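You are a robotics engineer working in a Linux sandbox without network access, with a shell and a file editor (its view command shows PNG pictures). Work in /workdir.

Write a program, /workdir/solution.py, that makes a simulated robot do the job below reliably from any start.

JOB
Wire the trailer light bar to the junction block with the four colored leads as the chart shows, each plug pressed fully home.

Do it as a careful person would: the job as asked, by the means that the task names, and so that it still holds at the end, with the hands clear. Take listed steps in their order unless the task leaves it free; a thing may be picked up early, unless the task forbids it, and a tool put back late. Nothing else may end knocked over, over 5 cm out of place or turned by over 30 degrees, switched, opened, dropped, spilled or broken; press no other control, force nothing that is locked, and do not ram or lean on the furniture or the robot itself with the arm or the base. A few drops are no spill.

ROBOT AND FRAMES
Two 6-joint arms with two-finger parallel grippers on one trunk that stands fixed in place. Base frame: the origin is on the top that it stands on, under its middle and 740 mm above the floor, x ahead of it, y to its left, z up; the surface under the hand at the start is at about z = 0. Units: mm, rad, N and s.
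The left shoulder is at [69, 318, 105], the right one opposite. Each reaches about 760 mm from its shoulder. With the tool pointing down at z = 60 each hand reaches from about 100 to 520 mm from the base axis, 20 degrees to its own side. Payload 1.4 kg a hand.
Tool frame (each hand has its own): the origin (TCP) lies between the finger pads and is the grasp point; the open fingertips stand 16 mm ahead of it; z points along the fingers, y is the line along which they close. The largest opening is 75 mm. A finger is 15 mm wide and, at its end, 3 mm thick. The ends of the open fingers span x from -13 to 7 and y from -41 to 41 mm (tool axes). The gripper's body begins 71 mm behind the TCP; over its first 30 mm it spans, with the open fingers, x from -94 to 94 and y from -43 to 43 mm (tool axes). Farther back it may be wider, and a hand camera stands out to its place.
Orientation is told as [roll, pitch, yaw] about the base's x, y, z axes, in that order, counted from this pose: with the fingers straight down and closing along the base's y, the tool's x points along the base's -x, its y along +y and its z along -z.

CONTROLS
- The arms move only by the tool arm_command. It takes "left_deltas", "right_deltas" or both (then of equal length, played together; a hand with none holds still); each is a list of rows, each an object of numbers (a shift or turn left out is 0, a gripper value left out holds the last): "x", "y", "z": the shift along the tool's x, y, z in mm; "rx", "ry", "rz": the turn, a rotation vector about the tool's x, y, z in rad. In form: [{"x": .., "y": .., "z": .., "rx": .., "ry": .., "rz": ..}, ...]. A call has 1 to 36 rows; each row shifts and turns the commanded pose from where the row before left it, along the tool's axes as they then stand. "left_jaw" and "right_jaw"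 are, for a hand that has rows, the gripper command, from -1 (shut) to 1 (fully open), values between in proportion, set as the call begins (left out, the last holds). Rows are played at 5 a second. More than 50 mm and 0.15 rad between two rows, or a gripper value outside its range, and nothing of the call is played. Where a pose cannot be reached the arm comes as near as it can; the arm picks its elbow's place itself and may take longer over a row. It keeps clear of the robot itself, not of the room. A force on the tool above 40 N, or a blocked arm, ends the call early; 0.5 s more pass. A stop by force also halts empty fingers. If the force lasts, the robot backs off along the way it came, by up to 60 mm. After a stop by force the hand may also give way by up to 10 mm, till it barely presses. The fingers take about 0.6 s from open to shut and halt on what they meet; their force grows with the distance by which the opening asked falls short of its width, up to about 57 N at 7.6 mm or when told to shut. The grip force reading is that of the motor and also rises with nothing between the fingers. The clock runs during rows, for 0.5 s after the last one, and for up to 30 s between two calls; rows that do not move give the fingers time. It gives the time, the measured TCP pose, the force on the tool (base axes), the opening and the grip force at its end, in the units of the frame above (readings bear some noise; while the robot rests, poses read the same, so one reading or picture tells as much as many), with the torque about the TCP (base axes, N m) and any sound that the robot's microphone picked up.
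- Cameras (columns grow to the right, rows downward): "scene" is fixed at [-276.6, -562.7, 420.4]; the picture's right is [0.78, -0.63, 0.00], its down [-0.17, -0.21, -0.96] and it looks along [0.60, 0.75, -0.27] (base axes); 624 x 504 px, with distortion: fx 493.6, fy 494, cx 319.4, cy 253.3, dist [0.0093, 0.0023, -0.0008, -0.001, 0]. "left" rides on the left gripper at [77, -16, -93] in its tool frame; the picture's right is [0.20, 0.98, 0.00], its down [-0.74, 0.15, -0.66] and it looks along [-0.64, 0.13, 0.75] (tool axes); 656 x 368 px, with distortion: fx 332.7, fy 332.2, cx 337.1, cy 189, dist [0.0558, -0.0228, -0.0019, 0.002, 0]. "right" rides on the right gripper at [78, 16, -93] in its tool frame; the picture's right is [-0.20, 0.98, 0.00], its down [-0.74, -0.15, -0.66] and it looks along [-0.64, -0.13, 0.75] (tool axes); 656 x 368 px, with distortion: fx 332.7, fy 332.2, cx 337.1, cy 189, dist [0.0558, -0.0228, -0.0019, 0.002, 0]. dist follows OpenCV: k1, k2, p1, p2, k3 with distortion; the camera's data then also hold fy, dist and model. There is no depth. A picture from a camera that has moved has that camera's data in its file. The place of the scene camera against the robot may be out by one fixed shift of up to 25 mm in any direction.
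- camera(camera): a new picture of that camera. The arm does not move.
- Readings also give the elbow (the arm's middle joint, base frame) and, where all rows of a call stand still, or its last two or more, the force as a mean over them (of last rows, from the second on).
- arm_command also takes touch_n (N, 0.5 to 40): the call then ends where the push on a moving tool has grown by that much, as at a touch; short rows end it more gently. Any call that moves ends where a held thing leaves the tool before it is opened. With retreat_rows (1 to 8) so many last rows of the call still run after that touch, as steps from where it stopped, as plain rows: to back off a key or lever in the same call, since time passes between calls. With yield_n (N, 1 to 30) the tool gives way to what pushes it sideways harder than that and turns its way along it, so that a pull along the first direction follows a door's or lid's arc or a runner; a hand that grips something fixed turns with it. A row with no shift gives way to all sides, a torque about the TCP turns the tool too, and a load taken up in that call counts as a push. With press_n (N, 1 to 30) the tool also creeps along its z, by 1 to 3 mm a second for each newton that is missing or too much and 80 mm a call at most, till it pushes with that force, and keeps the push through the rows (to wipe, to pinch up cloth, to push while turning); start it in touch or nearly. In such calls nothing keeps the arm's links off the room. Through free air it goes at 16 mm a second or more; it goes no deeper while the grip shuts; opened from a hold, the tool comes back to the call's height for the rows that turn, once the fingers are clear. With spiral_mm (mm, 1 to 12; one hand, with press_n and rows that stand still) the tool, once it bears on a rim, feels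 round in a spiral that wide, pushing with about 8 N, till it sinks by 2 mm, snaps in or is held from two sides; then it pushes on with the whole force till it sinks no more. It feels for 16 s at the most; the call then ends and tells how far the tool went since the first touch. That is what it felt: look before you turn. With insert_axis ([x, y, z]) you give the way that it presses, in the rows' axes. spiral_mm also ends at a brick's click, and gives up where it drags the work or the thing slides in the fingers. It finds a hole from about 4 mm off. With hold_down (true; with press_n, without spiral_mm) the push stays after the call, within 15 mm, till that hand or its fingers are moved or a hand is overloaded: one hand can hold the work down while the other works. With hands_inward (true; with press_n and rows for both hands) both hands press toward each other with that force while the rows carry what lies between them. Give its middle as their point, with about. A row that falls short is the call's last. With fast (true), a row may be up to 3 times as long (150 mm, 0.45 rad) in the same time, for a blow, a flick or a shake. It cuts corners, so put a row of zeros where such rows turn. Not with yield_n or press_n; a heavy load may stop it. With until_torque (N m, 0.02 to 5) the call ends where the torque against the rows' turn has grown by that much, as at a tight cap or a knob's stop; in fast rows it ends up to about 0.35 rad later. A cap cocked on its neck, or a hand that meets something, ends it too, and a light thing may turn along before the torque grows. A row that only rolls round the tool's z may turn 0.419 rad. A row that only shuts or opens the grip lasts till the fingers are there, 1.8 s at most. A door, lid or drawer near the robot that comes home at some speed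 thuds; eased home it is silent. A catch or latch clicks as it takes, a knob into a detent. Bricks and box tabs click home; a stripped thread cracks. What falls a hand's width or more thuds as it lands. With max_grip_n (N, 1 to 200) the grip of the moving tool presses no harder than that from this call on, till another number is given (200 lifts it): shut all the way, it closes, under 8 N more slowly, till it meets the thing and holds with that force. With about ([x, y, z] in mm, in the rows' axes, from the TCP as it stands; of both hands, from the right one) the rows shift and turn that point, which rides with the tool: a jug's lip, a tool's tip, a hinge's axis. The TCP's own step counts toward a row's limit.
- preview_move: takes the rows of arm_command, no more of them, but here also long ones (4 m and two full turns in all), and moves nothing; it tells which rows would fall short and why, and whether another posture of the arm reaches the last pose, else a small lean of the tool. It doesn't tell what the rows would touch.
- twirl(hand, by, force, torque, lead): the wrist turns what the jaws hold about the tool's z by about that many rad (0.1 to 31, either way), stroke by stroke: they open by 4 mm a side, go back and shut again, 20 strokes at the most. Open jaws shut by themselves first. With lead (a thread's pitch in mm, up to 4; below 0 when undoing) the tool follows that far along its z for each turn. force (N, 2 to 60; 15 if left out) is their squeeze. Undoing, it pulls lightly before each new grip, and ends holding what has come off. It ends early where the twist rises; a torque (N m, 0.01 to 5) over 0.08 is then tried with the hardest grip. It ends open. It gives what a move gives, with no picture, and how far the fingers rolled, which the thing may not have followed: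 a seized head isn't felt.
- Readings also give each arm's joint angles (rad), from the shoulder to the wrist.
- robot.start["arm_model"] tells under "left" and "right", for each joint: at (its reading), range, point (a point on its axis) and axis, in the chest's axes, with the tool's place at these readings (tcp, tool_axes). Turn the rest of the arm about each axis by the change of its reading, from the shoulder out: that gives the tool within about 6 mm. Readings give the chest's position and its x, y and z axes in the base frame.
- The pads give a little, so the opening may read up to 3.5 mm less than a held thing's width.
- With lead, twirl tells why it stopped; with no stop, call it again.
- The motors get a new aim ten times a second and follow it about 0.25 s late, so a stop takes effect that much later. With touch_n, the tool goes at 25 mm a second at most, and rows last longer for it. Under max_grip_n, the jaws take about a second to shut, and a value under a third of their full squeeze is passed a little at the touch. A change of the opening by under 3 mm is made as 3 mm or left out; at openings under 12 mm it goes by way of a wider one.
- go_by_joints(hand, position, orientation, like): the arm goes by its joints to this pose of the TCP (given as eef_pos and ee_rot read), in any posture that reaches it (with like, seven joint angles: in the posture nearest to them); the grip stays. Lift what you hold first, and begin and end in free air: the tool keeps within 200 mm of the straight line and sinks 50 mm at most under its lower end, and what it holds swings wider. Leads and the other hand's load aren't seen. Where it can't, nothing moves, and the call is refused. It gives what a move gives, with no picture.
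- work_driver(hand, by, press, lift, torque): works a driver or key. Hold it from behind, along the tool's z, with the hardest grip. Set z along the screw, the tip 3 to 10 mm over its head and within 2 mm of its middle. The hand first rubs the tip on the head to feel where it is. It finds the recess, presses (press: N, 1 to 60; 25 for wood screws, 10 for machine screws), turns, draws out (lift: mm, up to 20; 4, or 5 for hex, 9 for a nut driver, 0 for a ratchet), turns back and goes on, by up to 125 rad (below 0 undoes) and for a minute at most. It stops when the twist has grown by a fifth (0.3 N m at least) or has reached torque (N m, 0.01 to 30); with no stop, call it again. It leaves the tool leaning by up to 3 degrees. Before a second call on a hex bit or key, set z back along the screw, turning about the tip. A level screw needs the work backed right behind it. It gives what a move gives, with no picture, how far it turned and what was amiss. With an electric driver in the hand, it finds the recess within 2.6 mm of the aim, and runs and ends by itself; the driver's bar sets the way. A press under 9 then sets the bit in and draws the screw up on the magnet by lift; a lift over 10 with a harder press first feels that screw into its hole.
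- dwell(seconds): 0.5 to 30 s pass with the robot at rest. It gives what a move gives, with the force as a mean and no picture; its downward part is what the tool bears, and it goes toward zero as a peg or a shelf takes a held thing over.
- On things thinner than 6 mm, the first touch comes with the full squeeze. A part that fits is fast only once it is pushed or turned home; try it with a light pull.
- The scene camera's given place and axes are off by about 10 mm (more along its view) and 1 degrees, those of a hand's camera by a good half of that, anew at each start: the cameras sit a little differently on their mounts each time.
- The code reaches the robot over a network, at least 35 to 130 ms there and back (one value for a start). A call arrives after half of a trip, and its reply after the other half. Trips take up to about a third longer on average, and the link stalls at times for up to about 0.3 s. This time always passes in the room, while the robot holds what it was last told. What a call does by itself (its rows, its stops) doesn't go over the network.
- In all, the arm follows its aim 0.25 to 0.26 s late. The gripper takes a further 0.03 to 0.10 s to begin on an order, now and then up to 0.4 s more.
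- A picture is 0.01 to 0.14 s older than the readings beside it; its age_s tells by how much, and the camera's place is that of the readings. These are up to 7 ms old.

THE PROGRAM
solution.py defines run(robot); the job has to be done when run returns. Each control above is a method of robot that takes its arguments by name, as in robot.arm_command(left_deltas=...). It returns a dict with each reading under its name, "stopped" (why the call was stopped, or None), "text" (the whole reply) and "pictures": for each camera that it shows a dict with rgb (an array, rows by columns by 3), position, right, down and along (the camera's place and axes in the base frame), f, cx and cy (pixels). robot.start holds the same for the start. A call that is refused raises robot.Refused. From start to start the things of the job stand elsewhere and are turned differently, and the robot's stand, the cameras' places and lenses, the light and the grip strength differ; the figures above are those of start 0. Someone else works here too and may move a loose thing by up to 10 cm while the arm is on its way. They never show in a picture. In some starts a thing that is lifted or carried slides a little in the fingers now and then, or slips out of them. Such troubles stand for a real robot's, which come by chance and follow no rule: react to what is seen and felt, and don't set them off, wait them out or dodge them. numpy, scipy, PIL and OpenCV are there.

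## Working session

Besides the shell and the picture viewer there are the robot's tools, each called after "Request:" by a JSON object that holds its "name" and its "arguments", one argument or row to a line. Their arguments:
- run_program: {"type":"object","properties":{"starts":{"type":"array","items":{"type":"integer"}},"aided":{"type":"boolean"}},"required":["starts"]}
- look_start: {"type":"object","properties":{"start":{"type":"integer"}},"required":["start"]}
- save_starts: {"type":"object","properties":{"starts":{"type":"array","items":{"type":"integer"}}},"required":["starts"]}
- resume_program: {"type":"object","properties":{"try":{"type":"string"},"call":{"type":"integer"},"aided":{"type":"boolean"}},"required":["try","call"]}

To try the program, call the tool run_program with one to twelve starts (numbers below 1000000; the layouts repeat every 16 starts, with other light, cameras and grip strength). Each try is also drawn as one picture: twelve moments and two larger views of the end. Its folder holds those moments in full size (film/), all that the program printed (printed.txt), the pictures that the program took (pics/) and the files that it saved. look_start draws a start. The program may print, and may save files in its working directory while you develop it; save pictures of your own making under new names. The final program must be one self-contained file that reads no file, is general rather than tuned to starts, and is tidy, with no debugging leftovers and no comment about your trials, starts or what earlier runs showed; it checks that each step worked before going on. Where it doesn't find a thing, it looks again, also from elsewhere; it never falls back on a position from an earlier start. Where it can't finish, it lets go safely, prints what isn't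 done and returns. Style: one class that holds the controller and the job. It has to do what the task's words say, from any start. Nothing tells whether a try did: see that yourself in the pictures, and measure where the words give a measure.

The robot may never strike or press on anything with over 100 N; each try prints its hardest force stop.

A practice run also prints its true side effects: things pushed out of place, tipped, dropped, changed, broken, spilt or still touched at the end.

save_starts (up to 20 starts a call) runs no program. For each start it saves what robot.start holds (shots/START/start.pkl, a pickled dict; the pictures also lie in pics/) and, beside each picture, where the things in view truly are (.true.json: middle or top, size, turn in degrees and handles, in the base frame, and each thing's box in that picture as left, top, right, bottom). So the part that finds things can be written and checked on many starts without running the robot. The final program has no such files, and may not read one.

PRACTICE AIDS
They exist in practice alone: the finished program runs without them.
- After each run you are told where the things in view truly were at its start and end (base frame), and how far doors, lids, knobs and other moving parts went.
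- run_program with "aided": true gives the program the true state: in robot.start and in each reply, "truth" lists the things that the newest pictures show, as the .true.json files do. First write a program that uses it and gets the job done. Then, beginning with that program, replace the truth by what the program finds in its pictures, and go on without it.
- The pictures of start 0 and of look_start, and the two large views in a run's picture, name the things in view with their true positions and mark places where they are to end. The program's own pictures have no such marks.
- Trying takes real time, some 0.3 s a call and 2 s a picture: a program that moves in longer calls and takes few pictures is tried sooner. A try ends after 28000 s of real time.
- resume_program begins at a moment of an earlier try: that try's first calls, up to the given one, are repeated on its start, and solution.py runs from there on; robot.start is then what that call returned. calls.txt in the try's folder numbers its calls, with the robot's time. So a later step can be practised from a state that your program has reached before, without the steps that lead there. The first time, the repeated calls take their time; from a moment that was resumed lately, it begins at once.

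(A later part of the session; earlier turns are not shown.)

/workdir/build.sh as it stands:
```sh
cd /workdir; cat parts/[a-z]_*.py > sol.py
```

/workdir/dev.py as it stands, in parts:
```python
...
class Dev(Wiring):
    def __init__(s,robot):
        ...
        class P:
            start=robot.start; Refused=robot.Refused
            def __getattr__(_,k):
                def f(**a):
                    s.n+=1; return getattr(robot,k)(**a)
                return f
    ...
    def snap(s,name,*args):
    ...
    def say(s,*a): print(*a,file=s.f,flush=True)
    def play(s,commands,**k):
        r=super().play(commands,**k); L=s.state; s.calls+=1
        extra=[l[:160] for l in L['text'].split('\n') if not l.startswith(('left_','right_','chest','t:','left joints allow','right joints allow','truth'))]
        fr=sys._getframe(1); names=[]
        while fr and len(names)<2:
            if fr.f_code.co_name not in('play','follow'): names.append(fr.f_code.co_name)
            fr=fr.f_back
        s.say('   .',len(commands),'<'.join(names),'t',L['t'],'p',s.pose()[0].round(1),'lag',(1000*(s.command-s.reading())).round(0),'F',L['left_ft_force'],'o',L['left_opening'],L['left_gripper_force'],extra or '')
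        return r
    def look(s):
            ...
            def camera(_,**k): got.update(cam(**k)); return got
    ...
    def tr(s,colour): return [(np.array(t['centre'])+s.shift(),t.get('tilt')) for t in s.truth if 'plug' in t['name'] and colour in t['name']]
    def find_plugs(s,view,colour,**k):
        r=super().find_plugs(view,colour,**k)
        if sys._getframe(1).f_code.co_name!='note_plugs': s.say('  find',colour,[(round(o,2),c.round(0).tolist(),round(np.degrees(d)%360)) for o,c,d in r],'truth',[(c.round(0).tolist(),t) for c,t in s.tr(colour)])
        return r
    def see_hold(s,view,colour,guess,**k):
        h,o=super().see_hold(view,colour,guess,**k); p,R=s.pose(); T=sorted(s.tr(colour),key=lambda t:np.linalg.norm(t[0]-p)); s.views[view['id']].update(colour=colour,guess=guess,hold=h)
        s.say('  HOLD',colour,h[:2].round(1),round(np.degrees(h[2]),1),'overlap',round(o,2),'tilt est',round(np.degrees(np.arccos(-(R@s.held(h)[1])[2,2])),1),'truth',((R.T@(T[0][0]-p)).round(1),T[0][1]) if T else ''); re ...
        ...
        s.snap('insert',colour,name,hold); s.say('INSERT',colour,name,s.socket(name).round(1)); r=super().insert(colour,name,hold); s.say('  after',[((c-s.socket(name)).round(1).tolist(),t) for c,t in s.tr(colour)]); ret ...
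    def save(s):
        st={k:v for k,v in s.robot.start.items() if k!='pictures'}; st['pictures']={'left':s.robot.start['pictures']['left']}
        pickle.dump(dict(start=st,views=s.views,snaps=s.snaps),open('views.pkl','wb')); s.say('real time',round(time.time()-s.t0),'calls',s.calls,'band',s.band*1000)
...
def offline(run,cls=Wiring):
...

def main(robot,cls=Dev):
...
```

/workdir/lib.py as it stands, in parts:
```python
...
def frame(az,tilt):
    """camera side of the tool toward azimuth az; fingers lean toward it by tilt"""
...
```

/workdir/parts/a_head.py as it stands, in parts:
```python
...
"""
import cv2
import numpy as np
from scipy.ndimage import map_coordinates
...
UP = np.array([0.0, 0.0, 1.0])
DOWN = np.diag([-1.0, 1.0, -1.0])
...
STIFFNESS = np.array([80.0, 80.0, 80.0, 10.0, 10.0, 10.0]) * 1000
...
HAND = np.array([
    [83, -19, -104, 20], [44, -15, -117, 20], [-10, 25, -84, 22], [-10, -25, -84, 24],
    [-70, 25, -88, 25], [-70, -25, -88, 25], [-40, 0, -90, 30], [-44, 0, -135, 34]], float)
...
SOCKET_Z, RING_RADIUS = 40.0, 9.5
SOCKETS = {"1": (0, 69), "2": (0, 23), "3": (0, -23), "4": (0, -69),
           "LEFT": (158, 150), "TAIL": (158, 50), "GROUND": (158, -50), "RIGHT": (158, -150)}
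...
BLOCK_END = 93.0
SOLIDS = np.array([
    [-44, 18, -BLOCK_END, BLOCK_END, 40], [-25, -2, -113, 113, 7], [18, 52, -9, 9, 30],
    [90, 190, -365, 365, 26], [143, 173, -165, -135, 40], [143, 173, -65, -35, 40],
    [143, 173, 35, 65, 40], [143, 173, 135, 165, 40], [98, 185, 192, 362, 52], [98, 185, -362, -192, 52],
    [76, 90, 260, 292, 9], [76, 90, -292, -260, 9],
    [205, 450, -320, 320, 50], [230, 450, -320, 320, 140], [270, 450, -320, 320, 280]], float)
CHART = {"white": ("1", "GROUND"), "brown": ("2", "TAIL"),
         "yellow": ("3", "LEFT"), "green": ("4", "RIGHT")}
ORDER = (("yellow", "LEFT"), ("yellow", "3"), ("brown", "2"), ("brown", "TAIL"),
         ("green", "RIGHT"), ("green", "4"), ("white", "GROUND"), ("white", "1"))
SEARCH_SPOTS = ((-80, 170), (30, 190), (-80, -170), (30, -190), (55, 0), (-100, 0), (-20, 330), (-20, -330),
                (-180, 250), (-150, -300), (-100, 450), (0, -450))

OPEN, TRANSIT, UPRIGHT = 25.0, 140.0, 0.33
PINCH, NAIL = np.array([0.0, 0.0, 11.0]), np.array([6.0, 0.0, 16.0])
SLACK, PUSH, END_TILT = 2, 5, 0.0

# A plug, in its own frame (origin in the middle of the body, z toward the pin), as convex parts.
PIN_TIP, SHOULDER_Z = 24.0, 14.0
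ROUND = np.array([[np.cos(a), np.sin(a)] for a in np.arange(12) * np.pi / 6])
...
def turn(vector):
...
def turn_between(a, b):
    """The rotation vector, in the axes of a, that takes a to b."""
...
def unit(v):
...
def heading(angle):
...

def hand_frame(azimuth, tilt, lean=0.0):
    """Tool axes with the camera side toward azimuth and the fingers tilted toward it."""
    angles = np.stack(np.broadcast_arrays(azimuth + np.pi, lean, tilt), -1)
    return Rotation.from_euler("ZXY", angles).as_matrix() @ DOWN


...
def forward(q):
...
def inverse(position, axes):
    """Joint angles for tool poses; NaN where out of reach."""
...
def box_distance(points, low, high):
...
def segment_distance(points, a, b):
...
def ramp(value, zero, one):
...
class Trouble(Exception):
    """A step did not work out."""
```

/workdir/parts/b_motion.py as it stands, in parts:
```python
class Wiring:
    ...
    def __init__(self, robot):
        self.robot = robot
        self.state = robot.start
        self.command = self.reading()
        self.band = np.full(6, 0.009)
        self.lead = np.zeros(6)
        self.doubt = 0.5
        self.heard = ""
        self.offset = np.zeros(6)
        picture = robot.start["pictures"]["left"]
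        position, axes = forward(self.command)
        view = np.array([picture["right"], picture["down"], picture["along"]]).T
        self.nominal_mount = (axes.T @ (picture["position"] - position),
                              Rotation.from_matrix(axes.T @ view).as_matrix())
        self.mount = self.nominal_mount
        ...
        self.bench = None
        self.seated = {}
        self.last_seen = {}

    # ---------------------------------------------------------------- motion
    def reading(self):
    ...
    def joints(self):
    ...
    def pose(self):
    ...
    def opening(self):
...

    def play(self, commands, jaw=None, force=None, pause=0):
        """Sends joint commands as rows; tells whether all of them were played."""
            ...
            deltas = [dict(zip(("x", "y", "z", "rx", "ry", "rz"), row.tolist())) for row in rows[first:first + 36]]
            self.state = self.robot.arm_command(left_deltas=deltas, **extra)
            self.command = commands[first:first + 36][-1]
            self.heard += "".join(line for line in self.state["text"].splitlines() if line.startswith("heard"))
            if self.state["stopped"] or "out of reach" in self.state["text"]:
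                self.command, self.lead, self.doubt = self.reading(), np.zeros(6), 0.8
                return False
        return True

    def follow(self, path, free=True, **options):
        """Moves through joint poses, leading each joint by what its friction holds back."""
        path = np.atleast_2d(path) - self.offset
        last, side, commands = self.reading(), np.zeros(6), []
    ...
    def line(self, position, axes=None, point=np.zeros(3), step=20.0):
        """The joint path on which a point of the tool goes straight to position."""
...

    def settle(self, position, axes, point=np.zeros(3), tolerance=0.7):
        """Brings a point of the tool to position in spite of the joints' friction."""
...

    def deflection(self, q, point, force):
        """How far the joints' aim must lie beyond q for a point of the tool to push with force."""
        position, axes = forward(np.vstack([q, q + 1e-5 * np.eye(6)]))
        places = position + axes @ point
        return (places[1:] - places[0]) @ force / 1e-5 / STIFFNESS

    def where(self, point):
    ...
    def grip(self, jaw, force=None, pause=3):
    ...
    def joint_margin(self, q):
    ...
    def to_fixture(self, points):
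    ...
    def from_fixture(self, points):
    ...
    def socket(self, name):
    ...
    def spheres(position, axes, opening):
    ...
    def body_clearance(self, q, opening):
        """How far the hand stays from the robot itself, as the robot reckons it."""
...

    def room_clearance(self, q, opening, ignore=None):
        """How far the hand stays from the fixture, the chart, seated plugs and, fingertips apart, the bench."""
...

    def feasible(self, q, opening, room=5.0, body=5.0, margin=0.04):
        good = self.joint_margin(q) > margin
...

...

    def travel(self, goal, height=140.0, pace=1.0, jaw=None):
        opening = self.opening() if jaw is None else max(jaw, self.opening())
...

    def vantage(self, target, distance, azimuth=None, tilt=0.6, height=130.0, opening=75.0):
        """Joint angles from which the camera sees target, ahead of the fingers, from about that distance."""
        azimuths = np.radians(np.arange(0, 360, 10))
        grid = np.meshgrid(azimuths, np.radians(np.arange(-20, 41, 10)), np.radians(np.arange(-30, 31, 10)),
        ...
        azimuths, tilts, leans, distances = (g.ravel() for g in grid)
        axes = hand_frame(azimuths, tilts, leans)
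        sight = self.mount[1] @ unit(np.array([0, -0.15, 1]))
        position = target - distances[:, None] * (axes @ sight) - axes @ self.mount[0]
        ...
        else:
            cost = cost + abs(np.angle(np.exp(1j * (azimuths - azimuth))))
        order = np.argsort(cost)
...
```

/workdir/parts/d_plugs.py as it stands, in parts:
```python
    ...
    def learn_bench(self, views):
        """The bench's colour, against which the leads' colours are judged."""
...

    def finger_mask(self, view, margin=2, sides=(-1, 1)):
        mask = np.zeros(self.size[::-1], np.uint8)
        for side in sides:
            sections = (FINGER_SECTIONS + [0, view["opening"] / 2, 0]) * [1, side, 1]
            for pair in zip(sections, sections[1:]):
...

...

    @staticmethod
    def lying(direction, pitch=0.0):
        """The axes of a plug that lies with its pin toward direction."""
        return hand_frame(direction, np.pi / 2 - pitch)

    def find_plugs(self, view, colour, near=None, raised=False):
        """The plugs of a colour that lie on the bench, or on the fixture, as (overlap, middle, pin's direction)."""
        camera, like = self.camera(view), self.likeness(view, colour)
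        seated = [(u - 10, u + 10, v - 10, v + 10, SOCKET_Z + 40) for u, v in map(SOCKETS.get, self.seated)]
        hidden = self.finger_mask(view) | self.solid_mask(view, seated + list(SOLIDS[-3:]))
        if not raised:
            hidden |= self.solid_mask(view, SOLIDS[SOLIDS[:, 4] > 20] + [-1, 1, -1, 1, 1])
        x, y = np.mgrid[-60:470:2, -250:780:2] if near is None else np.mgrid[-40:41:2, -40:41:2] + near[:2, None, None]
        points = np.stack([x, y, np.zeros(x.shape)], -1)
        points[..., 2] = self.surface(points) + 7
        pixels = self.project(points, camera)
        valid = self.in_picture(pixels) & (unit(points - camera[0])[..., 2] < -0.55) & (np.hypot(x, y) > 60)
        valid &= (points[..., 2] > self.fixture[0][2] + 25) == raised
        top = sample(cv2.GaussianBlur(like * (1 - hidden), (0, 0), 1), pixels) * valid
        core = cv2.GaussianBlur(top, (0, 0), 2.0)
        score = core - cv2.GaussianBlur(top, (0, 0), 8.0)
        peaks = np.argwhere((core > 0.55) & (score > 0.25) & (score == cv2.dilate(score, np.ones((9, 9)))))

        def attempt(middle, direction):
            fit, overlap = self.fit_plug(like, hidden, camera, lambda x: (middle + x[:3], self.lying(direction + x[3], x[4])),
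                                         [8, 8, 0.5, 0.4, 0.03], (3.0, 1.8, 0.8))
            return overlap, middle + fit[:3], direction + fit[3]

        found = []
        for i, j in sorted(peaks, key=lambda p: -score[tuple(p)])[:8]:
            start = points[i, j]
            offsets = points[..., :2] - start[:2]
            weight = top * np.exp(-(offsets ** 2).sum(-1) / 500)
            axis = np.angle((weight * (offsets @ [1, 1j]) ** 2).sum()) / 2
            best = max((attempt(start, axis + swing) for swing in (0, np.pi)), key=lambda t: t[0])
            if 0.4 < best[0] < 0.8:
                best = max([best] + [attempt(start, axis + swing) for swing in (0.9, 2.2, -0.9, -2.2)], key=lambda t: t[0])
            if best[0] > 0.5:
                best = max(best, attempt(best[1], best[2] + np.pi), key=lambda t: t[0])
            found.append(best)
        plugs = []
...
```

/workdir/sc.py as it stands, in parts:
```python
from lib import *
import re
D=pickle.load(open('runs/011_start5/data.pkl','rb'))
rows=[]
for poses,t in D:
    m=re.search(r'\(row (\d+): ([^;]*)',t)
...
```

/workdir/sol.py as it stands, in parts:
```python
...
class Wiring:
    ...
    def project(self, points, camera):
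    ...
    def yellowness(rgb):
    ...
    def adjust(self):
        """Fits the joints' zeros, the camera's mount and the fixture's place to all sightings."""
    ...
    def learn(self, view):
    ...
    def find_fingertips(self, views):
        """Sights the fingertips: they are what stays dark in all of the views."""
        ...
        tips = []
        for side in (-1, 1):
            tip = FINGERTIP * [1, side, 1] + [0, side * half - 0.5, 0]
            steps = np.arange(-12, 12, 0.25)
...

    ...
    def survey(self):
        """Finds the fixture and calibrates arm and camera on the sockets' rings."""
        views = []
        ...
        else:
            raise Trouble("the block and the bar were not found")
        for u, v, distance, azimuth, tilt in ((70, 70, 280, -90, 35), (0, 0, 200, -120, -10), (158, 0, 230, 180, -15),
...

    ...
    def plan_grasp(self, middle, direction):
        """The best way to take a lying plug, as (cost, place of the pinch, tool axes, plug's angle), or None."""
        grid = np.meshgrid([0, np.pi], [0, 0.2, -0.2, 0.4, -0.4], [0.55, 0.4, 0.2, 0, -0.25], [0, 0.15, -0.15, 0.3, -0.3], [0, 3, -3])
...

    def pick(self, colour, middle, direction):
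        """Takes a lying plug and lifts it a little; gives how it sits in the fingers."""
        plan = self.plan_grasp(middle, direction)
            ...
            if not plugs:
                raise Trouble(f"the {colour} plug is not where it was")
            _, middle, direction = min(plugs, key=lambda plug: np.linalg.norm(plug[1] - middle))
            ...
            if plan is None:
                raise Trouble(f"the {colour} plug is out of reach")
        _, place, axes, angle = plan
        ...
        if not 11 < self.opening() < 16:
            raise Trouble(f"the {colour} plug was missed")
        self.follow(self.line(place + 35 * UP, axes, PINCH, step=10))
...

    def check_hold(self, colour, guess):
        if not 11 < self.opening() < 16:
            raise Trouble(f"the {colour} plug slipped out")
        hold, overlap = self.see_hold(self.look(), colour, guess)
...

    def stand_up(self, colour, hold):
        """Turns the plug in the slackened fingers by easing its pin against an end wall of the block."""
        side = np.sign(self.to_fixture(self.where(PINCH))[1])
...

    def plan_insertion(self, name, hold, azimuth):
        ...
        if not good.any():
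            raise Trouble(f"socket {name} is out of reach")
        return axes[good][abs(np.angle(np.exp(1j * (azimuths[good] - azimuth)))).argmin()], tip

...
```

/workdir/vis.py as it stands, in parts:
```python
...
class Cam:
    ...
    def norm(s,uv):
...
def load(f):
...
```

```bash
cd /workdir; python - <<'E'
p='parts/a_head.py'; s=open(p).read()
s=s.replace('''OPEN, TRANSIT, UPRIGHT = 25.0, 140.0, 0.33
PINCH, NAIL = np.array([0.0, 0.0, 11.0]), np.array([6.0, 0.0, 16.0])
SLACK, PUSH, END_TILT = 2, 5, 0.0
''','''OPEN, TRANSIT = 25.0, 165.0
# Points of the tool: where it takes a plug, and the front corner of the fingertips.
PINCH, NAIL = np.array([0.0, 0.0, 11.0]), np.array([6.0, 0.0, 16.0])
''')
s=s.replace("PIN_TIP, SHOULDER_Z = 24.0, 14.0","PIN_TIP, PIN_RADIUS, SHOULDER_Z = 24.0, 2.5, 14.0\nBALL = PIN_TIP - PIN_RADIUS")
s=s.replace('''def hand_frame(''','''def wrap(angle):
    return np.angle(np.exp(1j * angle))


def grid(*values):
    return [g.ravel() for g in np.meshgrid(*values)]


def hand_frame(''')
open(p,'w').write(s)

p='parts/b_motion.py'; s=open(p).read()
s=s.replace('''            self.state = self.robot.arm_command(left_deltas=deltas, **extra)
            self.command = commands[first:first + 36][-1]
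            self.heard += "".join(line for line in self.state["text"].splitlines() if line.startswith("heard"))
            if self.state["stopped"] or "out of reach" in self.state["text"]:
                self.command, self.lead, self.doubt = self.reading(), np.zeros(6), 0.8
                return False
''','''            self.state = self.robot.arm_command(left_deltas=deltas, **extra)
            played = np.vstack([self.command, commands[first:first + 36]])
            self.command = played[-1]
            self.heard += "".join(re.findall(r"heard.*", self.state["text"]))
            short = re.search(r"out of reach.*?row (\\d+)", self.state["text"])
            if short or self.state["stopped"]:
                pressing = short and not self.state["stopped"] and self.force() > 8
                self.command = played[int(short[1]) - 1] if pressing else self.reading()
                self.lead, self.doubt = np.zeros(6), 0.8
                return False
''')
s=s.replace('''    def play(self''','''    def force(self):
        return np.linalg.norm(self.state["left_ft_force"])

    def play(self''')
a=s.index('    def settle'); b=s.index('    def deflection')
s=s[:a]+'''    def unload(self):
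        """Takes the push off the tool without moving it."""
        count = int(abs(self.command - self.reading()).max() / 0.05) + 1
        self.play(np.linspace(self.command, self.reading(), count + 1)[1:])
        self.lead = np.zeros(6)

'''+s[b:]
s=s.replace('''        position, axes = forward(np.vstack([q, q + 1e-5 * np.eye(6)]))
        places = position + axes @ point
        return (places[1:] - places[0]) @ force / 1e-5 / STIFFNESS''','''        position, axes = forward(q[..., None, :] + 1e-5 * np.eye(7, 6, -1))
        places = position + axes @ point
        return (places[..., 1:, :] - places[..., :1, :]) @ force / 1e-5 / STIFFNESS''')
a=s.index('    def room_clearance'); b=s.index('    def feasible')
s=s[:a]+'''    def room_gaps(self, q, opening):
        """How far each sphere stays from the fixture, the chart, seated plugs and, fingertips apart, the bench."""
        centres, radii = self.spheres(*forward(q), opening)
        gap = np.where(radii > 3.5, centres[..., 2], 99)
        if self.fixture is not None:
            local = self.to_fixture(centres)
            plugs = [(u - 8, u + 8, v - 8, v + 8, SOCKET_Z + 42) for u, v in map(SOCKETS.get, self.seated)]
            for u0, u1, v0, v1, top in [*SOLIDS, *plugs]:
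                gap = np.minimum(gap, box_distance(local, np.array([u0, v0, -50]), np.array([u1, v1, top])))
        return gap - radii

    def room_clearance(self, q, opening):
        return self.room_gaps(q, opening).min(-1)

'''+s[b:]
s=s.replace("def travel(self, goal, height=140.0, pace=1.0, jaw=None):","def travel(self, goal, height=TRANSIT, pace=1.2, jaw=None):")
a=s.index('        azimuths = np.radians(np.arange(0, 360, 10))'); b=s.index('        axes = hand_frame(azimuths, tilts, leans)')
s=s[:a]+'''        azimuths, tilts, leans, distances = grid(
            np.radians(np.arange(0, 360, 10)), np.radians(np.arange(-20, 41, 10)), np.radians(np.arange(-30, 31, 10)),
            distance * np.array([1, 1.15, 1.3, 1.5]))
'''+s[b:]
s=s.replace("unit(np.array([0, -0.15, 1]))","unit(np.array([0, -0.22, 1]))").replace("abs(np.angle(np.exp(1j * (azimuths - azimuth))))","abs(wrap(azimuths - azimuth))")
s=s.replace("self.last_seen = {}","self.loose = {colour: [] for colour in CHART}\n        self.random = np.random.default_rng(0)")
open(p,'w').write(s)
p='parts/a_head.py'; s=open(p).read()
s=s.replace("import cv2\n","import re\n\nimport cv2\n"); open(p,'w').write(s)

p='parts/d_plugs.py'; s=open(p).read()
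a=s.index('    @staticmethod\n    def held')
s=s[:a]+'''    @staticmethod
    def outline(ball, axes, eye):
        """Points on the edges of plugs, given by the middle of the pin's round end, and the edges' normals."""
        ball, (front, side, axis) = ball[:, None], np.moveaxis(axes[:, None], -1, 0)
        sight = unit(ball - eye)
        across = unit(np.cross(side, sight))
        upper = 7 * front * np.sign((sight * axis).sum(-1, keepdims=True))
        far = np.sign((sight * side).sum(-1, keepdims=True))
        nose, rear = ball - (BALL - SHOULDER_Z) * axis, ball - (BALL + SHOULDER_Z) * axis
        arc = np.linspace(-1.35, 1.35, 7)[:, None]
        outward = np.cos(arc) * across + np.sin(arc) * side
        edges = [(ball + PIN_RADIUS * outward, outward),
                 (nose + upper + np.c_[[-5, -4, -3, 3, 4, 5]] * side, across),
                 (rear - upper + np.c_[[-5.5, -5, 5, 5.5]] * side, across),
                 (rear + upper + np.c_[[-4.5, -2, 2, 4.5]] * side, across)]
        for sign in (-1, 1):
            edges.append((rear - np.c_[[5.5, 7.5, 9.3]] * axis + sign * np.c_[[3.4, 3.05, 2.7]] * side, side))
            edges.append((nose - np.c_[[1.5, 3.5, 5.5]] * axis + sign * (7 * side + 5 * far * front), side))
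        return (np.concatenate([points for points, _ in edges], 1),
                np.concatenate([np.broadcast_to(normals, points.shape) for points, normals in edges], 1))

    def match_edges(self, view, camera, pose_of, guess, spread):
        """Fits a plug's edges to a picture; gives the unknowns and the edges' strength, from 0 to 1."""
        image = np.log(cv2.GaussianBlur(view["rgb"], (0, 0), 0.7) + 12)

        def strength(x):
            points, normals = self.outline(*pose_of(x), camera[0])
            reach = np.linalg.norm(points - camera[0], axis=-1, keepdims=True) / 300 * normals
            inner, outer = (cv2.remap(image, self.project(points + step, camera).astype(np.float32), None,
                                      cv2.INTER_LINEAR, borderMode=cv2.BORDER_REPLICATE) for step in (-reach, reach))
            contrast = np.linalg.norm(inner - outer, axis=-1)
            return (contrast / (contrast + 0.3)).mean(1)

        x = guess + 1.3 * np.multiply(spread, self.random.normal(size=(12000, len(guess))))
        for shrink in (0.3, 0.12, 0.05, 0):
            merit = 130 * strength(x) - (((x - guess) / spread) ** 2).sum(1)
            x = np.repeat(x[np.argsort(-merit)[:40]], 60, 0)
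            x += shrink * np.multiply(spread, self.random.normal(size=x.shape))
        return x[0], strength(x[:1])[0]

    def confirm(self, view, middle, direction, spread=3.0):
        """A lying plug's middle and direction from its edges, and their strength."""
        def pose_of(x):
            return np.c_[x[:, :2], np.full(len(x), middle[2])] + BALL * heading(x[:, 2]), self.lying(x[:, 2])

        fit, strength = self.match_edges(view, self.camera(view), pose_of, np.r_[middle[:2], direction], [spread, spread, 0.08])
        return np.r_[fit[:2], middle[2]], fit[2], strength

    @staticmethod
    def held(hold):
        """The pin's round end and the plug's axes in the tool frame.

        A hold is x, y and z of that end, and the plug's angle from the fingers toward the camera.
        """
        return hold[..., :3], turn(hold[..., 3:] * [0, 1, 0])

    def see_hold(self, view, guess, spread):
        return self.match_edges(view, self.mount, self.held, guess, spread)
'''
s=s.replace("def finger_mask(self, view, margin=2, sides=(-1, 1)):","def finger_mask(self, view, margin=2):").replace("        for side in sides:\n","        for side in (-1, 1):\n")
open(p,'w').write(s)
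E
cat > parts/e_job.py <<'E'

    # ------------------------------------------------------- finding the work

    def view_of(self, target, distance, jaw=None, **options):
        self.travel(self.vantage(np.asarray(target, float), distance, **options), jaw=jaw)
        return self.look()

    def survey(self):
        """Finds the fixture and calibrates arm and camera on the sockets' rings."""
        views = []
        for x, y, azimuth in ((320, 250, -120), (320, 250, 120), (350, 100, 150), (350, 400, -150), (250, 250, 180)):
            views.append(self.view_of((x, y, 20), 330, jaw=75, azimuth=np.radians(azimuth)))
            if self.learn(views[-1]):
                break
        else:
            raise Trouble("the block and the bar were not found")
        for u, v, distance, azimuth, tilt in ((70, 70, 280, -90, 35), (0, 0, 200, -120, -10), (158, 0, 230, 180, -15),
                                              (0, 0, 200, 120, -10), (70, -70, 280, 90, 35), (60, 0, 330, 120, 30)):
            views.append(self.view_of(self.from_fixture([u, v, 30]), distance, azimuth=np.radians(azimuth),
                                      tilt=np.radians(tilt), height=100))
            self.learn(views[-1])
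        self.tips = self.find_fingertips(views)
        self.adjust()
        self.learn_bench(views)
        for view in views:
            self.note_plugs(view)

    def note_plugs(self, view):
        """Remembers the loose plugs that a view shows, and gives them by colour."""
        found = {}
        for colour, names in CHART.items():
            count = sum(name not in self.seated for name in names)
            found[colour] = [plug[1:] for plug in self.find_plugs(view, colour)[:count]] if count else []
            older = [old for old in self.loose[colour]
                     if all(np.linalg.norm(old[0] - new[0]) > 20 for new in found[colour])]
            self.loose[colour] = (found[colour] + older)[:count]
        return found

    def search(self, colour):
        """Yields the loose plugs of a colour, view by view, beginning where they were last seen."""
        spots = self.from_fixture([[u, v, 0] for u, v in SEARCH_SPOTS])
        if self.loose[colour]:
            last = np.mean([middle for middle, _ in self.loose[colour]], 0)
            spots = np.vstack([last, spots[np.argsort(np.linalg.norm(spots - last, axis=1))]])
        for spot in spots:
            try:
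                view = self.view_of(spot, 290, jaw=OPEN, height=150)
            except Trouble:
                continue
            plugs = self.note_plugs(view)[colour]
            if not plugs:
                plugs = [plug[1:] for plug in self.find_plugs(view, colour, raised=True)
                         if self.confirm(view, *plug[1:])[2] > 0.45]
            if plugs:
                yield plugs

    def other_plugs(self, points, middle):
        """How far points are from the known loose plugs, apart from the one at middle."""
        gaps = [segment_distance(points, other - 20 * heading(direction), other + 20 * heading(direction)) - 7
                for plugs in self.loose.values() for other, direction in plugs if np.linalg.norm(other - middle) > 12]
        return np.min(gaps + [np.full(points.shape[:-1], 999.0)], 0)

    # ----------------------------------------------------------- taking a plug

    def plan_grasp(self, middle, direction, doubt):
        """The best way to take a lying plug, as (cost, place of the pinch, tool axes, plug's angle), or None."""
        flips, swings, tilts, leans, shifts = grid([0, np.pi], [0, 0.2, -0.2, 0.4, -0.4], [0.5, 0.35, 0.2, 0, -0.25],
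                                                   [0, 0.15, -0.15, 0.3, -0.3], [0, 3, -3])
        axes = hand_frame(direction + flips + swings, tilts, leans)
        place = middle - 3 * heading(direction) + np.outer(shifts, heading(direction + np.pi / 2))
        ends = np.array([[x, y, 16] for x in (6, -7) for y in (-9, 9)]) - PINCH
        place[:, 2] = middle[2] - 7 - (axes @ ends.T)[:, 2].min(1)
        cost = np.where(flips > 0, 3 + abs(tilts - 0.1), 2 * abs(0.5 - tilts))
        cost += 2 * abs(swings) + 2 * abs(leans) + 0.08 * abs(shifts) + doubt * abs(tilts)
        good = (flips > 0) | (tilts >= 0)
        for rise in (50, 20, 2):
            q = inverse(place + rise * UP - axes @ PINCH, axes)
            good[good] = self.feasible(q[good], OPEN, room=0.5, body=4, margin=0.03)
        if not good.any():
            return None
        centres, radii = self.spheres(*forward(q[good]), OPEN)
        gaps = self.room_gaps(q[good] , OPEN) + 99 * (middle[2] > 20) * (radii < 3.5)
        gaps = np.minimum(gaps, self.other_plugs(centres, middle) - radii)
        cost = cost[good] + 2 * (1 + doubt) * ramp(gaps / (3 + 0.5 * radii), 1, 0).max(1)
        k = np.flatnonzero(good)[cost.argmin()]
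        return cost.min(), place[k], axes[k], (-np.pi / 2 if flips[k] else np.pi / 2) - tilts[k]

    def choose(self, colour, doubt):
        """The plug to take next. Of two, the one farther out goes first, as it would be pushed farther still."""
        for plugs in self.search(colour):
            plans = [(self.plan_grasp(middle, direction, doubt), middle, direction) for middle, direction in plugs]
            plans = [(plan[0] - 0.04 * abs(self.to_fixture(middle)[0] + 20), middle, direction)
                     for plan, middle, direction in plans if plan]
            if plans:
                return min(plans, key=lambda plan: plan[0])[1:]
        raise Trouble(f"no {colour} plug was found within reach")

    def pick(self, colour, middle, direction, doubt):
        """Takes a lying plug and lifts it a little; gives how it sits in the fingers."""
        plan = self.plan_grasp(middle, direction, doubt)
        for rise in (50, 22):
            _, place, axes, angle = plan
            if rise == 50 or np.linalg.norm(turn_between(self.pose()[1], axes)) > 0.6:
                self.travel(inverse(place + rise * UP - axes @ PINCH, axes), jaw=OPEN)
            else:
                self.follow(self.line(place + rise * UP, axes, PINCH))
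            view = self.look()
            plugs = self.find_plugs(view, colour, near=middle, raised=middle[2] > 20)
            plugs = [plug for plug in plugs if np.linalg.norm(plug[1] - middle) < 20]
            if plugs:
                _, middle, direction = plugs[0]
            else:
                *seen, strength = self.confirm(view, middle, direction)
                if strength > 0.36:
                    middle, direction = seen
                elif rise == 50:
                    raise Trouble(f"the {colour} plug is not where it was")
            plan = self.plan_grasp(middle, direction, doubt)
            if plan is None:
                raise Trouble(f"the {colour} plug is out of reach")
        _, place, axes, angle = plan
        self.follow(self.line(place + 15 * UP, axes, PINCH))
        self.follow(self.line(place - 2.5 * UP, axes, PINCH, step=6), free=False)
        if self.where(PINCH)[2] > place[2] + 5.5:
            raise Trouble(f"the hand did not get down to the {colour} plug")
        self.grip(0, force=14, pause=5)
        self.loose[colour] = [plug for plug in self.loose[colour] if np.linalg.norm(plug[0] - middle) > 20]
        self.follow(self.line(place + 35 * UP, axes, PINCH, step=12))
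        guess = np.r_[PINCH + (BALL + 3) * np.array([np.sin(angle), 0, np.cos(angle)]), angle]
        if not 11 < self.opening() < 18.5:
            self.loose[colour].append((middle, direction))
            raise Trouble(f"the {colour} plug was missed")
        return guess if angle < 0 else self.check_hold(colour, guess, [2.5, 0.5, 2.5, 0.1])

    def holding(self):
        return 11 < self.opening() < 18.5

    def check_hold(self, colour, guess, spread, view=None):
        if not self.holding():
            raise Trouble(f"the {colour} plug slipped out")
        self.hold, strength = self.see_hold(view or self.look(), guess, spread)
        if strength < 0.3:
            raise Trouble(f"the {colour} plug does not sit well in the fingers")
        return self.hold

    def carry(self, goal):
        """Moves a held plug: low for a short way, else above the other leads."""
        near = np.linalg.norm((forward(goal)[0] - self.pose()[0])[:2]) < 130
        self.travel(goal, 80 if near else TRANSIT, pace=0.9)

    def lay_down(self, colour, hold):
        """Lays the held plug on a free part of the bench, turned so that it is easy to take."""
        ball, plug_axes = self.held(hold)
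        pinch = ball - BALL * plug_axes[:, 2]
        here, pointing = self.where(pinch), self.pose()[1][:, 0] * np.sign(hold[3])
        u, v, directions = grid(np.arange(-160, 61, 20), np.arange(-340, 341, 20), np.radians(np.arange(0, 360, 20)))
        places = self.from_fixture(np.c_[u, v, np.full(len(u), 9)])
        good = np.min([box_distance(np.c_[u, v], box[[0, 2]], box[[1, 3]]) for box in SOLIDS], 0) > 38
        good &= self.other_plugs(places, here) > 30
        for name in CHART[colour]:
            if name in self.seated:
                good &= np.linalg.norm(places - self.socket(name), axis=1) < 330
        tilt = np.clip(np.sign(hold[3]) * np.pi / 2 - hold[3], -0.4, 0.5)
        axes = hand_frame(directions + np.pi * (hold[3] < 0), tilt)
        for frames, back in ((hand_frame(directions, 0.35), 0), (axes, 0), (axes, 40)):
            q = inverse(places + back * (0.6 * UP - heading(directions)) - frames @ pinch, frames)
            good[good] = self.feasible(q[good], OPEN, room=3, body=15, margin=0.25 if back == 0 else 0.05)
        if not good.any():
            raise Trouble("there is no place to lay the plug")
        swing = wrap(directions - np.arctan2(pointing[1], pointing[0]))
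        miss = places - here - (50 + 40 * abs(swing))[:, None] * heading(directions - swing / 2)
        k = np.flatnonzero(good)[(np.linalg.norm(miss, axis=1) + 30 * abs(swing))[good].argmin()]
        self.carry(q[k])
        self.follow(self.line(places[k] + 8 * max(0, 1 - abs(hold[3])) * UP, axes[k], pinch, step=10), free=False)
        self.let_go()
        self.loose[colour].insert(0, (places[k], directions[k]))

    def let_go(self):
        self.unload()
        self.grip(OPEN, pause=2)
        self.hold = None

    # ------------------------------------------------------ standing a plug up

    def plan_pivot(self, hold):
        """Joint paths to an end wall of the block and along the turn, and the way the fingers push."""
        plans = []
        for side in (-1, 1):
            inward = -side * self.fixture[1][:, 1]
            azimuth = np.arctan2(inward[1], inward[0])
            wall = self.from_fixture([-34, side * BLOCK_END, 0])
            for ease in (0, 0.12, 0.24):
                tilt = min(np.clip(0.8 - hold[3], -0.5, 0) + ease, 0)
                first = hand_frame(azimuth, tilt)
                nail = wall - (PIN_RADIUS + 1) * inward + 7 * UP + first @ (NAIL - hold[:3])
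                t = np.r_[0, 0, np.linspace(0, 1, 12)]
                axes = hand_frame(azimuth, tilt + t * (PIVOT_TILT - tilt))
                places = nail + np.outer(t, wall + 23.5 * UP - nail)
                places[:2] += np.outer([14, 7], 0.5 * UP - inward)
                path = inverse(places - axes @ NAIL, axes)
                path[2:] += np.outer(3 * t[2:], self.deflection(path[-1], NAIL, inward))
                if (self.joint_margin(path) > 0.03).all() and self.body_clearance(path, 14).min() > 6:
                    gap = self.room_gaps(path, 14)[:, :len(HAND)].min()
                    crowded = self.other_plugs(wall - np.outer([8, 25], inward), self.where(PINCH)).min() < 12
                    cost = (np.linalg.norm(wall - self.where(PINCH)) / 150 + abs(path[0, 5] - self.joints()[5]) / 2
                            + 5 * ease + 4 * ramp(gap, 12, 0) + 3 * crowded)
                    plans.append((cost, path, inward))
        if not plans:
            raise Trouble("the ends of the block are out of reach")
        return min(plans, key=lambda plan: plan[0])[1:]

    def stand_up(self, colour, hold):
        """Turns the plug in the slackened fingers by easing its pin against an end wall of the block."""
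        path, inward = self.plan_pivot(hold)
        self.carry(path[0])
        if not self.holding():
            raise Trouble(f"the {colour} plug slipped out")
        self.follow(path[1:2], jaw=0, force=2, pause=5)
        harder = path[-1] + np.outer([1, 2, 2], self.deflection(path[-1], NAIL, inward))
        self.follow(np.vstack([path[2:], harder]), free=False)
        self.grip(0, force=200)
        self.unload()
        axes = hand_frame(np.arctan2(inward[1], inward[0]), 0)
        self.follow(self.line(self.where(NAIL) - 22 * inward + 36 * UP, axes, NAIL, step=12))
        return self.check_hold(colour, np.array([1.5, 0, 36, 0.37]), [1.5, 0.5, 3, 0.13])

    # ------------------------------------------------------------ plugging in

    def plan_insertion(self, name, hold, avoid):
        """The tool axes that hold the plug upright over a socket, with room to press and a view of the hole."""
        hole, ball = self.socket(name), hold[:3]
        azimuths = np.radians(np.arange(0, 360, 5))
        axes = hand_frame(azimuths, -hold[3])
        good = np.ones(len(azimuths), bool)
        for rise, margin in ((40, 0.03), (18, 0.06), (-8, 0.1)):
            q = inverse(hole + rise * UP - axes @ ball, axes)
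            good[good] = self.feasible(q[good], OPEN, room=2, body=10, margin=margin)
        pressed = q[good] + 34 * self.deflection(q[good], ball, -UP)
        good[good] = (self.joint_margin(pressed) > 0.02) & (self.body_clearance(pressed, 14) > 6)
        if not good.any():
            raise Trouble(f"socket {name} is out of reach")
        q, axes, azimuths = q[good], axes[good], azimuths[good]
        cost = 0.5 * abs(q[:, 5] - self.joints()[5]) + ramp(self.room_clearance(q, OPEN), 15, 0)
        eyes = hole + 18 * UP + axes @ (self.mount[0] - ball)
        for other in self.seated:
            for z in (15, 35, 60):
                cost += 0.6 * ramp(segment_distance(self.socket(other) + z * UP, eyes, hole), 26, 12)
        for azimuth in avoid:
            cost += 1.5 * ramp(abs(wrap(azimuths - azimuth)), 0.7, 0)
        k = cost.argmin()
        avoid.append(azimuths[k])
        return axes[k]

    def probe(self, place, axes, ball, depth):
        """Lowers the pin lightly on a place of a socket; gives the height at which it comes to rest."""
        self.follow(np.vstack([self.line(place + 10 * UP, axes, ball, step=6),
                               [inverse(place + z * UP - axes @ ball, axes) for z in (8, 6)]]))
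        self.follow(self.line(place - depth * UP, axes, ball, step=2.5), free=False)
        height = self.where(ball)[2] - PIN_RADIUS - place[2]
        return height

    def rise(self, ball, height):
        place = self.where(ball)
        self.follow(self.line(np.r_[place[:2], height], None, ball, step=6))

    def press(self, axes, ball, hole):
        """Presses the entered plug down until it has snapped and bottomed; tells whether it did."""
        goal = inverse(np.r_[self.where(ball)[:2], hole[2] - 7.5] - axes @ ball, axes)
        push = self.deflection(goal, ball, -UP)
        self.heard = ""
        for force, rows in ((21, 8), (28, 3), (34, 3)):
            snapped = "snap" in self.heard
            done = self.play(np.linspace(self.command, goal - self.offset + force * push, rows + 1)[1:])
            if snapped or not done:
                break
        self.unload()
        return "snap" in self.heard or self.where(ball)[2] - PIN_RADIUS < hole[2] - 9

    def insert(self, colour, name, hold, avoid):
        axes, hole = self.plan_insertion(name, hold, avoid), self.socket(name)
        self.travel(inverse(hole + 18 * UP - axes @ hold[:3], axes), pace=0.9)
        view = self.look()
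        ball = self.check_hold(colour, hold, [0.8, 0.3, 1.2, 0.04], view)[:3]
        ring = self.trace_ring(self.yellowness(view["rgb"]), self.camera(view), hole, least=0.45)
        if ring is not None:
            hole = ring[0]
        ahead = unit(axes[:, 0] * [1, 1, 0])
        aside = np.cross(UP, ahead)
        height = self.probe(hole + 7 * aside, axes, ball, 2) + TOUCH_GIVE
        self.rise(ball, hole[2] + 9)
        if abs(height) < 4:
            sight = unit(ball - self.mount[0])
            ball = ball - height * sight / (axes @ sight)[2]
        for x, y in ((0, 0), (0, 0), (2, 0), (-2, 0), (0, 2.5), (0, -2.5), (4, 0), (-4, 0)):
            if not self.holding():
                raise Trouble(f"the {colour} plug slipped out")
            if self.probe(hole + x * ahead + y * aside, axes, ball, 3.5) < -2 and self.press(axes, ball, hole):
                self.grip(OPEN, pause=2)
                self.hold = None
                self.rise(ball, hole[2] + 38)
                self.seated[name] = colour
                return True
            self.rise(ball, hole[2] + 9)
        self.rise(ball, hole[2] + 38)
        return False

    # ----------------------------------------------------------------- the job

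    def connect(self, colour, name, doubt):
        for _ in range(3):
            self.hold = self.pick(colour, *self.choose(colour, doubt), doubt)
            if self.hold[3] > 0:
                break
            self.lay_down(colour, self.hold)
        else:
            raise Trouble(f"the {colour} plug could not be turned")
        for _ in range(2):
            if self.stand_up(colour, self.hold)[3] < 0.62:
                break
        else:
            raise Trouble(f"the {colour} plug did not stand up")
        avoid = []
        if not any(self.insert(colour, name, self.hold, avoid) for _ in range(2)):
            raise Trouble(f"the {colour} plug did not go into socket {name}")

    def recover(self, colour):
        """Frees the hand after a setback, laying down what it holds."""
        try:
            if self.hold is not None and self.holding():
                self.lay_down(colour, self.hold)
                return
        except Trouble:
            pass
        self.let_go()

    def work(self):
        for colour, name in ORDER:
            for attempt in range(3):
                if name not in self.seated:
                    try:
                        self.connect(colour, name, attempt)
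                    except Trouble as trouble:
                        self.report(trouble)
                        self.recover(colour)

    def report(self, trouble):
        print(trouble)

    def run(self):
        home = self.reading()
        self.survey()
        self.work()
        self.travel(home + self.offset)
E
python - <<'E'
p='/workdir/parts/a_head.py'; s=open(p).read()
s=s.replace("OPEN, TRANSIT = 25.0, 165.0\n","OPEN, TRANSIT = 25.0, 165.0\nPIVOT_TILT, TOUCH_GIVE = 0.17, 0.4\n"); open(p,'w').write(s)
p='/workdir/parts/b_motion.py'; s=open(p).read()
s=s.replace("        self.seated = {}\n","        self.seated = {}\n        self.hold = None\n"); open(p,'w').write(s)
p='/workdir/dev.py'; s=open(p).read()
a=s.index("    def see_hold"); b=s.index("    def save")
s=s[:a]+'''    def see_hold(s,view,guess,spread):
        h,o=super().see_hold(view,guess,spread); p,R=s.pose(); T=sorted(s.tr(''),key=lambda t:np.linalg.norm(t[0]-p)); s.views[view['id']].update(guess=guess,hold=h,spread=spread)
        ball,ax=s.held(h)
        s.say('  HOLD',view['id'],h[:3].round(1),round(np.degrees(h[3])),'edge',round(o,2),'c',(ball-BALL*ax[:,2]).round(1),'tilt',round(np.degrees(np.arccos(-(R@ax)[2,2]))),'truth',*(((R.T@(T[0][0]-p)).round(1),T[0][1]) if T else '')); return h,o
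    def confirm(s,view,m,d,**k):
        r=super().confirm(view,m,d,**k); s.say('  confirm',view['id'],m.round(),r[0].round(),round(r[2],2)); return r
    def pick(s,colour,middle,direction,doubt):
        pl=s.plan_grasp(middle,direction,doubt); s.say('PICK',colour,s.to_fixture(middle).round(),round(np.degrees(direction)%360),'cost',round(pl[0],2),'angle',round(np.degrees(pl[3])),'lean',round(np.degrees(pl[2][2,1]))); return super().pick(colour,middle,direction,doubt)
    def insert(s,colour,name,hold,avoid):
        s.snap('insert',colour,name,hold); s.say('INSERT',colour,name); r=super().insert(colour,name,hold,avoid); s.say('DONE' if r else 'FAILED',colour,name,'az',round(np.degrees(avoid[-1])),'t',s.state['t']); return r
    def probe(s,place,axes,ball,depth):
        h=super().probe(place,axes,ball,depth); f=unit(axes[:,0]*[1,1,0]); e=s.where(ball)-place; s.say('  PROBE h',round(h,1),'off',round(e@f,1),round(e@np.cross(UP,f),1),'F',s.state['left_ft_force'][2]); return h
    def press(s,axes,ball,hole):
        r=super().press(axes,ball,hole); s.say('  PRESS',r,s.heard,'depth',round(s.where(ball)[2]-2.5-hole[2],1)); return r
    def trace_ring(s,y,c,centre,least=0.7):
        r=super().trace_ring(y,c,centre,least)
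        if least<0.7: s.say('  RING',None if r is None else ((r[0]-centre).round(1),len(r[1])))
        return r
    def lay_down(s,colour,hold):
        s.snap('lay_down',colour,hold); super().lay_down(colour,hold); m,d=s.loose[colour][0]; s.say('LAID',colour,s.to_fixture(m).round(),round(np.degrees(d)))
    def report(s,t): s.say('TROUBLE',t)
'''+s[b:]
s=s.replace("s.say('  find',colour,[(round(o,2),c.round(0).tolist(),round(np.degrees(d)%360)) for o,c,d in r],'truth',[(c.round(0).tolist(),t) for c,t in s.tr(colour)])","s.say('  find',view['id'],colour,k.get('raised') or '',[(float(round(o,2)),s.to_fixture(c).round().astype(int).tolist(),round(np.degrees(d)%360)) for o,c,d in r],'truth',[(s.to_fixture(c).round().astype(int).tolist(),t) for c,t in s.tr(colour)])")
s=s.replace("            start=robot.start; Refused=robot.Refused\n","            start=robot.start; Refused=robot.Refused\n")
s=s.replace("and len(names)<2","and len(names)<2").replace("if not l.startswith(('left_',","if not l.startswith(('stops so far','left_',")
open(p,'w').write(s)
E
cat > solution.py <<'E'
import sys; sys.path.insert(0,'/workdir')
from dev import *
def run(robot): main(robot)
E
sh build.sh; cat > t10.py <<'E'
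from dev import *
d=pickle.load(open('runs/015_start17/views.pkl','rb')); st=pickle.loads(d['snaps'][0]['state'])
w,V=offline('runs/015_start17'); w.__dict__.update({k:st[k] for k in('offset','mount','fixture','bench')})
for i,col in ((8,'yellow'),(9,'yellow'),(20,'yellow'),(21,'yellow'),(23,'brown'),(24,'brown'),(37,'brown'),(40,'green'),(52,'green'),(64,'white'),(65,'white'),(77,'white'),(76,'white'),(63,'white'),(22,'brown')):
    v=V[i]; P=w.find_plugs(v,col) or ([(0,np.array([153,101,6.]),np.radians(188))] if i==77 else [])
    for o,m,dd in P[:1]:
        r=w.confirm(v,m,dd); print(i,col,round(o,2),(r[0]-m).round(1),round(np.degrees(r[1]-dd)),round(r[2],2),'| off',[float(round(w.confirm(v,m+x*heading(dd)+y*heading(dd+np.pi/2),dd)[2],2)) for x,y in((0,21),(0,-21),(45,0),(-45,0))],'rev',round(w.confirm(v,m,dd+np.pi)[2],2))
for i in (13,14,28,29,45,57,69,70):
    print(i,w.see_hold(V[i],np.array([4,0,37,.45]),[1.5,.5,3,.13]))
print('empty',w.see_hold(V[22],np.array([4,0,37,.45]),[1.5,.5,3,.13]),w.see_hold(V[75],np.array([4,0,37,.45]),[1.5,.5,3,.13]))
w.state=dict(w.state)
def at(q):
    p,R=forward(q); w.state['left_eef_pos']=p; w.state['left_ee_rot']=Rotation.from_matrix(R@DOWN).as_euler('xyz'); w.state['left_joint angles']=np.insert(q,2,0); w.command=q
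at(V[10]['q']); h=np.array([19,0,26,1.0]); t0=time.time(); p,n=w.plan_pivot(h); print(n,time.time()-t0,w.to_fixture(forward(p)[0])[[0,2,-1]])
h=np.array([1.5,0,36,.37])
for name in SOCKETS:
    av=[]
    for _ in range(4): w.plan_insertion(name,h,av)
    print(name,np.degrees(av))
t0=time.time(); print(w.plan_grasp(np.array([359,413,6.]),np.radians(262),0),time.time()-t0)
E
python t10.py
```

```text
8 yellow 0.9 [-0.2 -0.7  0. ] -1 0.58 | off [0.5199999809265137, 0.33000001311302185, 0.3400000035762787, 0.3700000047683716] rev 0.6
9 yellow 0.9 [-0.1  0.4  0. ] 0 0.54 | off [0.36000001430511475, 0.28999999165534973, 0.30000001192092896, 0.33000001311302185] rev 0.57
20 yellow 0.89 [-0.5 -0.5  0. ] -1 0.58 | off [0.41999998688697815, 0.3499999940395355, 0.25, 0.4099999964237213] rev 0.6
21 yellow 0.86 [-0.   0.7  0. ] -1 0.56 | off [0.4000000059604645, 0.25, 0.28999999165534973, 0.36000001430511475] rev 0.54
23 brown 0.85 [-0.9 -1.2  0. ] -5 0.48 | off [0.25, 0.27000001072883606, 0.33000001311302185, 0.33000001311302185] rev 0.46
24 brown 0.87 [ 0.7 -0.3  0. ] 0 0.46 | off [0.23999999463558197, 0.2800000011920929, 0.28999999165534973, 0.28999999165534973] rev 0.46
37 brown 0.79 [0.4 0.5 0. ] -4 0.45 | off [0.25999999046325684, 0.3700000047683716, 0.3700000047683716, 0.3799999952316284] rev 0.39
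40 green 0.92 [-0.5 -0.2  0. ] 1 0.45 | off [0.23999999463558197, 0.25, 0.28999999165534973, 0.2800000011920929] rev 0.47
52 green 0.91 [-0.1 -2.1  0. ] -4 0.51 | off [0.25999999046325684, 0.20999999344348907, 0.44999998807907104, 0.4000000059604645] rev 0.47
64 white 0.93 [-0.2 -0.5  0. ] 0 0.57 | off [0.23999999463558197, 0.30000001192092896, 0.20000000298023224, 0.3199999928474426] rev 0.56
65 white 0.92 [-0.2  0.2  0. ] 1 0.56 | off [0.23999999463558197, 0.23999999463558197, 0.23000000417232513, 0.3100000023841858] rev 0.45
77 white 0 [-2.2  3.   0. ] 0 0.57 | off [0.1899999976158142, 0.25999999046325684, 0.27000001072883606, 0.3100000023841858] rev 0.5
76 white 0.91 [-0.2 -0.3  0. ] 0 0.63 | off [0.2800000011920929, 0.27000001072883606, 0.20000000298023224, 0.33000001311302185] rev 0.51
63 white 0.92 [-0.4 -0.2  0. ] 1 0.63 | off [0.4300000071525574, 0.23000000417232513, 0.23999999463558197, 0.4000000059604645] rev 0.62
22 brown 0.88 [ 1.1 -0.2  0. ] -1 0.54 | off [0.5, 0.3199999928474426, 0.3400000035762787, 0.3499999940395355] rev 0.49
13 (array([ 3.777, -0.019, 37.923,  0.477]), np.float32(0.5804862))
14 (array([ 3.607,  0.172, 38.594,  0.492]), np.float32(0.5973718))
28 (array([ 3.136, -0.097, 38.11 ,  0.403]), np.float32(0.68090343))
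29 (array([ 3.719, -0.295, 36.243,  0.369]), np.float32(0.50581163))
45 (array([ 3.519, -0.008, 40.137,  0.461]), np.float32(0.62786996))
57 (array([ 4.145, -0.006, 41.437,  0.501]), np.float32(0.62146616))
69 (array([ 3.384,  0.454, 35.593,  0.525]), np.float32(0.5693047))
70 (array([ 4.85 , -0.204, 30.766,  0.411]), np.float32(0.5417291))
empty (array([ 2.709,  0.203, 35.486,  0.442]), np.float32(0.27337033)) (array([ 4.093, -0.054, 39.378,  0.446]), np.float32(0.17358536))
[-0.006 -1.    -0.   ] 0.017210006713867188 [[-34.    123.956  43.256]
 [-34.    109.956  36.256]
 [-39.621  87.56   41.528]]
1 [215. 255. 150. 285.]
2 [205. 245. 140. 100.]
3 [195. 235. 130.  90.]
4 [185. 225. 120.  80.]
LEFT [225. 265. 185. 145.]
TAIL [210. 250. 170. 130.]
GROUND [195. 235. 155. 115.]
RIGHT [185. 145. 225. 105.]
(np.float64(2.2255139878540566), array([356.447, 416.388,   8.002]), array([[ 0.157, -0.955,  0.25 ],
       [-0.866, -0.255, -0.43 ],
       [ 0.474, -0.149, -0.868]]), np.float64(1.0707963267948966)) 0.05477118492126465
```

```bash
cd /workdir; cat >> t10.py <<'E'
print('---')
ax=hand_frame(np.radians(130),-np.radians(30.5)); tip=np.array([-6.9+24*np.sin(.532),0,25.3+24*np.cos(.532)])
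g=inverse(w.socket('4')-10*UP-ax@tip,ax); pu=w.deflection(g,tip,-UP)
print([(F,float(w.body_clearance((g+F*pu)[None],13)[0].round(1))) for F in(0,8,12,14,16,24,30)])
h=np.array([1.5,0,36,.37]); az=np.radians(np.arange(40,330,15)); axes=hand_frame(az,-h[3]); print(np.degrees(az).round().astype(int))
for name in '1234':
    q=inverse(w.socket(name)-8*UP-axes@h[:3],axes); pr=q+34*w.deflection(q,h[:3],-UP)
    print(name,w.body_clearance(pr,14).round().astype(int)); print(' ',(100*w.joint_margin(pr)).round().astype(int))
print((34*w.deflection(q,h[:3],-UP)).round(2)[::3])
E
python t10.py | sed -n '/---/,$p'
```

```text
---
[(0, 18.2), (8, 1.7), (12, -5.4), (14, -8.6), (16, -11.5), (24, -19.3), (30, -20.1)]
[ 40  55  70  85 100 115 130 145 160 175 190 205 220 235 250 265 280 295 310 325]
1 [106 100  95  91  85  66  50  26  -5 -27 -26  -5  23  39  51  67  86  91  95 100]
  [-66 -44 -20   6  31  34  38  41  44  45  46  45  44  41  38  35  31   9 -16 -40]
2 [ 98  92  88  85  67  50  32   0 -24 -30 -12  15  34  45  60  78  87  91  95 101]
  [-49 -25   0  26  33  37  40  43  44  45  45  44  42  39  35  31  15 -11 -35 -58]
3 [ 99  94  91  76  59  43   9 -18 -29 -16  10  37  47  61  79  92  95  99 105 111]
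  [-31  -6  20  33  37  40  43  45  46  46  45  43  40  36  33  22  -4 -29 -52 -75]
4 [109 105  96  77  62  26  -5 -23 -16   8  39  56  70  87 105 107 112 117 123 130]
  [-13  13  32  37  41  44  47  48  48  47  46  43  39  35  30   4 -21 -45 -68 -90]
[[-0.    0.1   0.09 -0.11  0.09 -0.  ]
 [ 0.    0.09  0.11  0.04  0.1  -0.  ]
 [ 0.    0.1   0.13  0.17  0.05 -0.  ]
 [ 0.    0.1   0.13  0.18 -0.04 -0.  ]
 [ 0.    0.09  0.11  0.07 -0.1  -0.  ]
 [ 0.    0.09  0.09 -0.09 -0.09 -0.  ]
 [ 0.    0.1   0.08 -0.18 -0.04 -0.  ]]
```

```bash
cd /workdir; sed -i 's/if self.confirm(view, \*plug\[1:\])\[2\] > 0.45\]/if self.confirm(view, *plug[1:])[2] > 0.43]/; s/if strength > 0.36:/if strength > 0.43:/; s/if strength < 0.3:/if strength < 0.36:/' parts/e_job.py; sh build.sh
```

```text
(no output)
```

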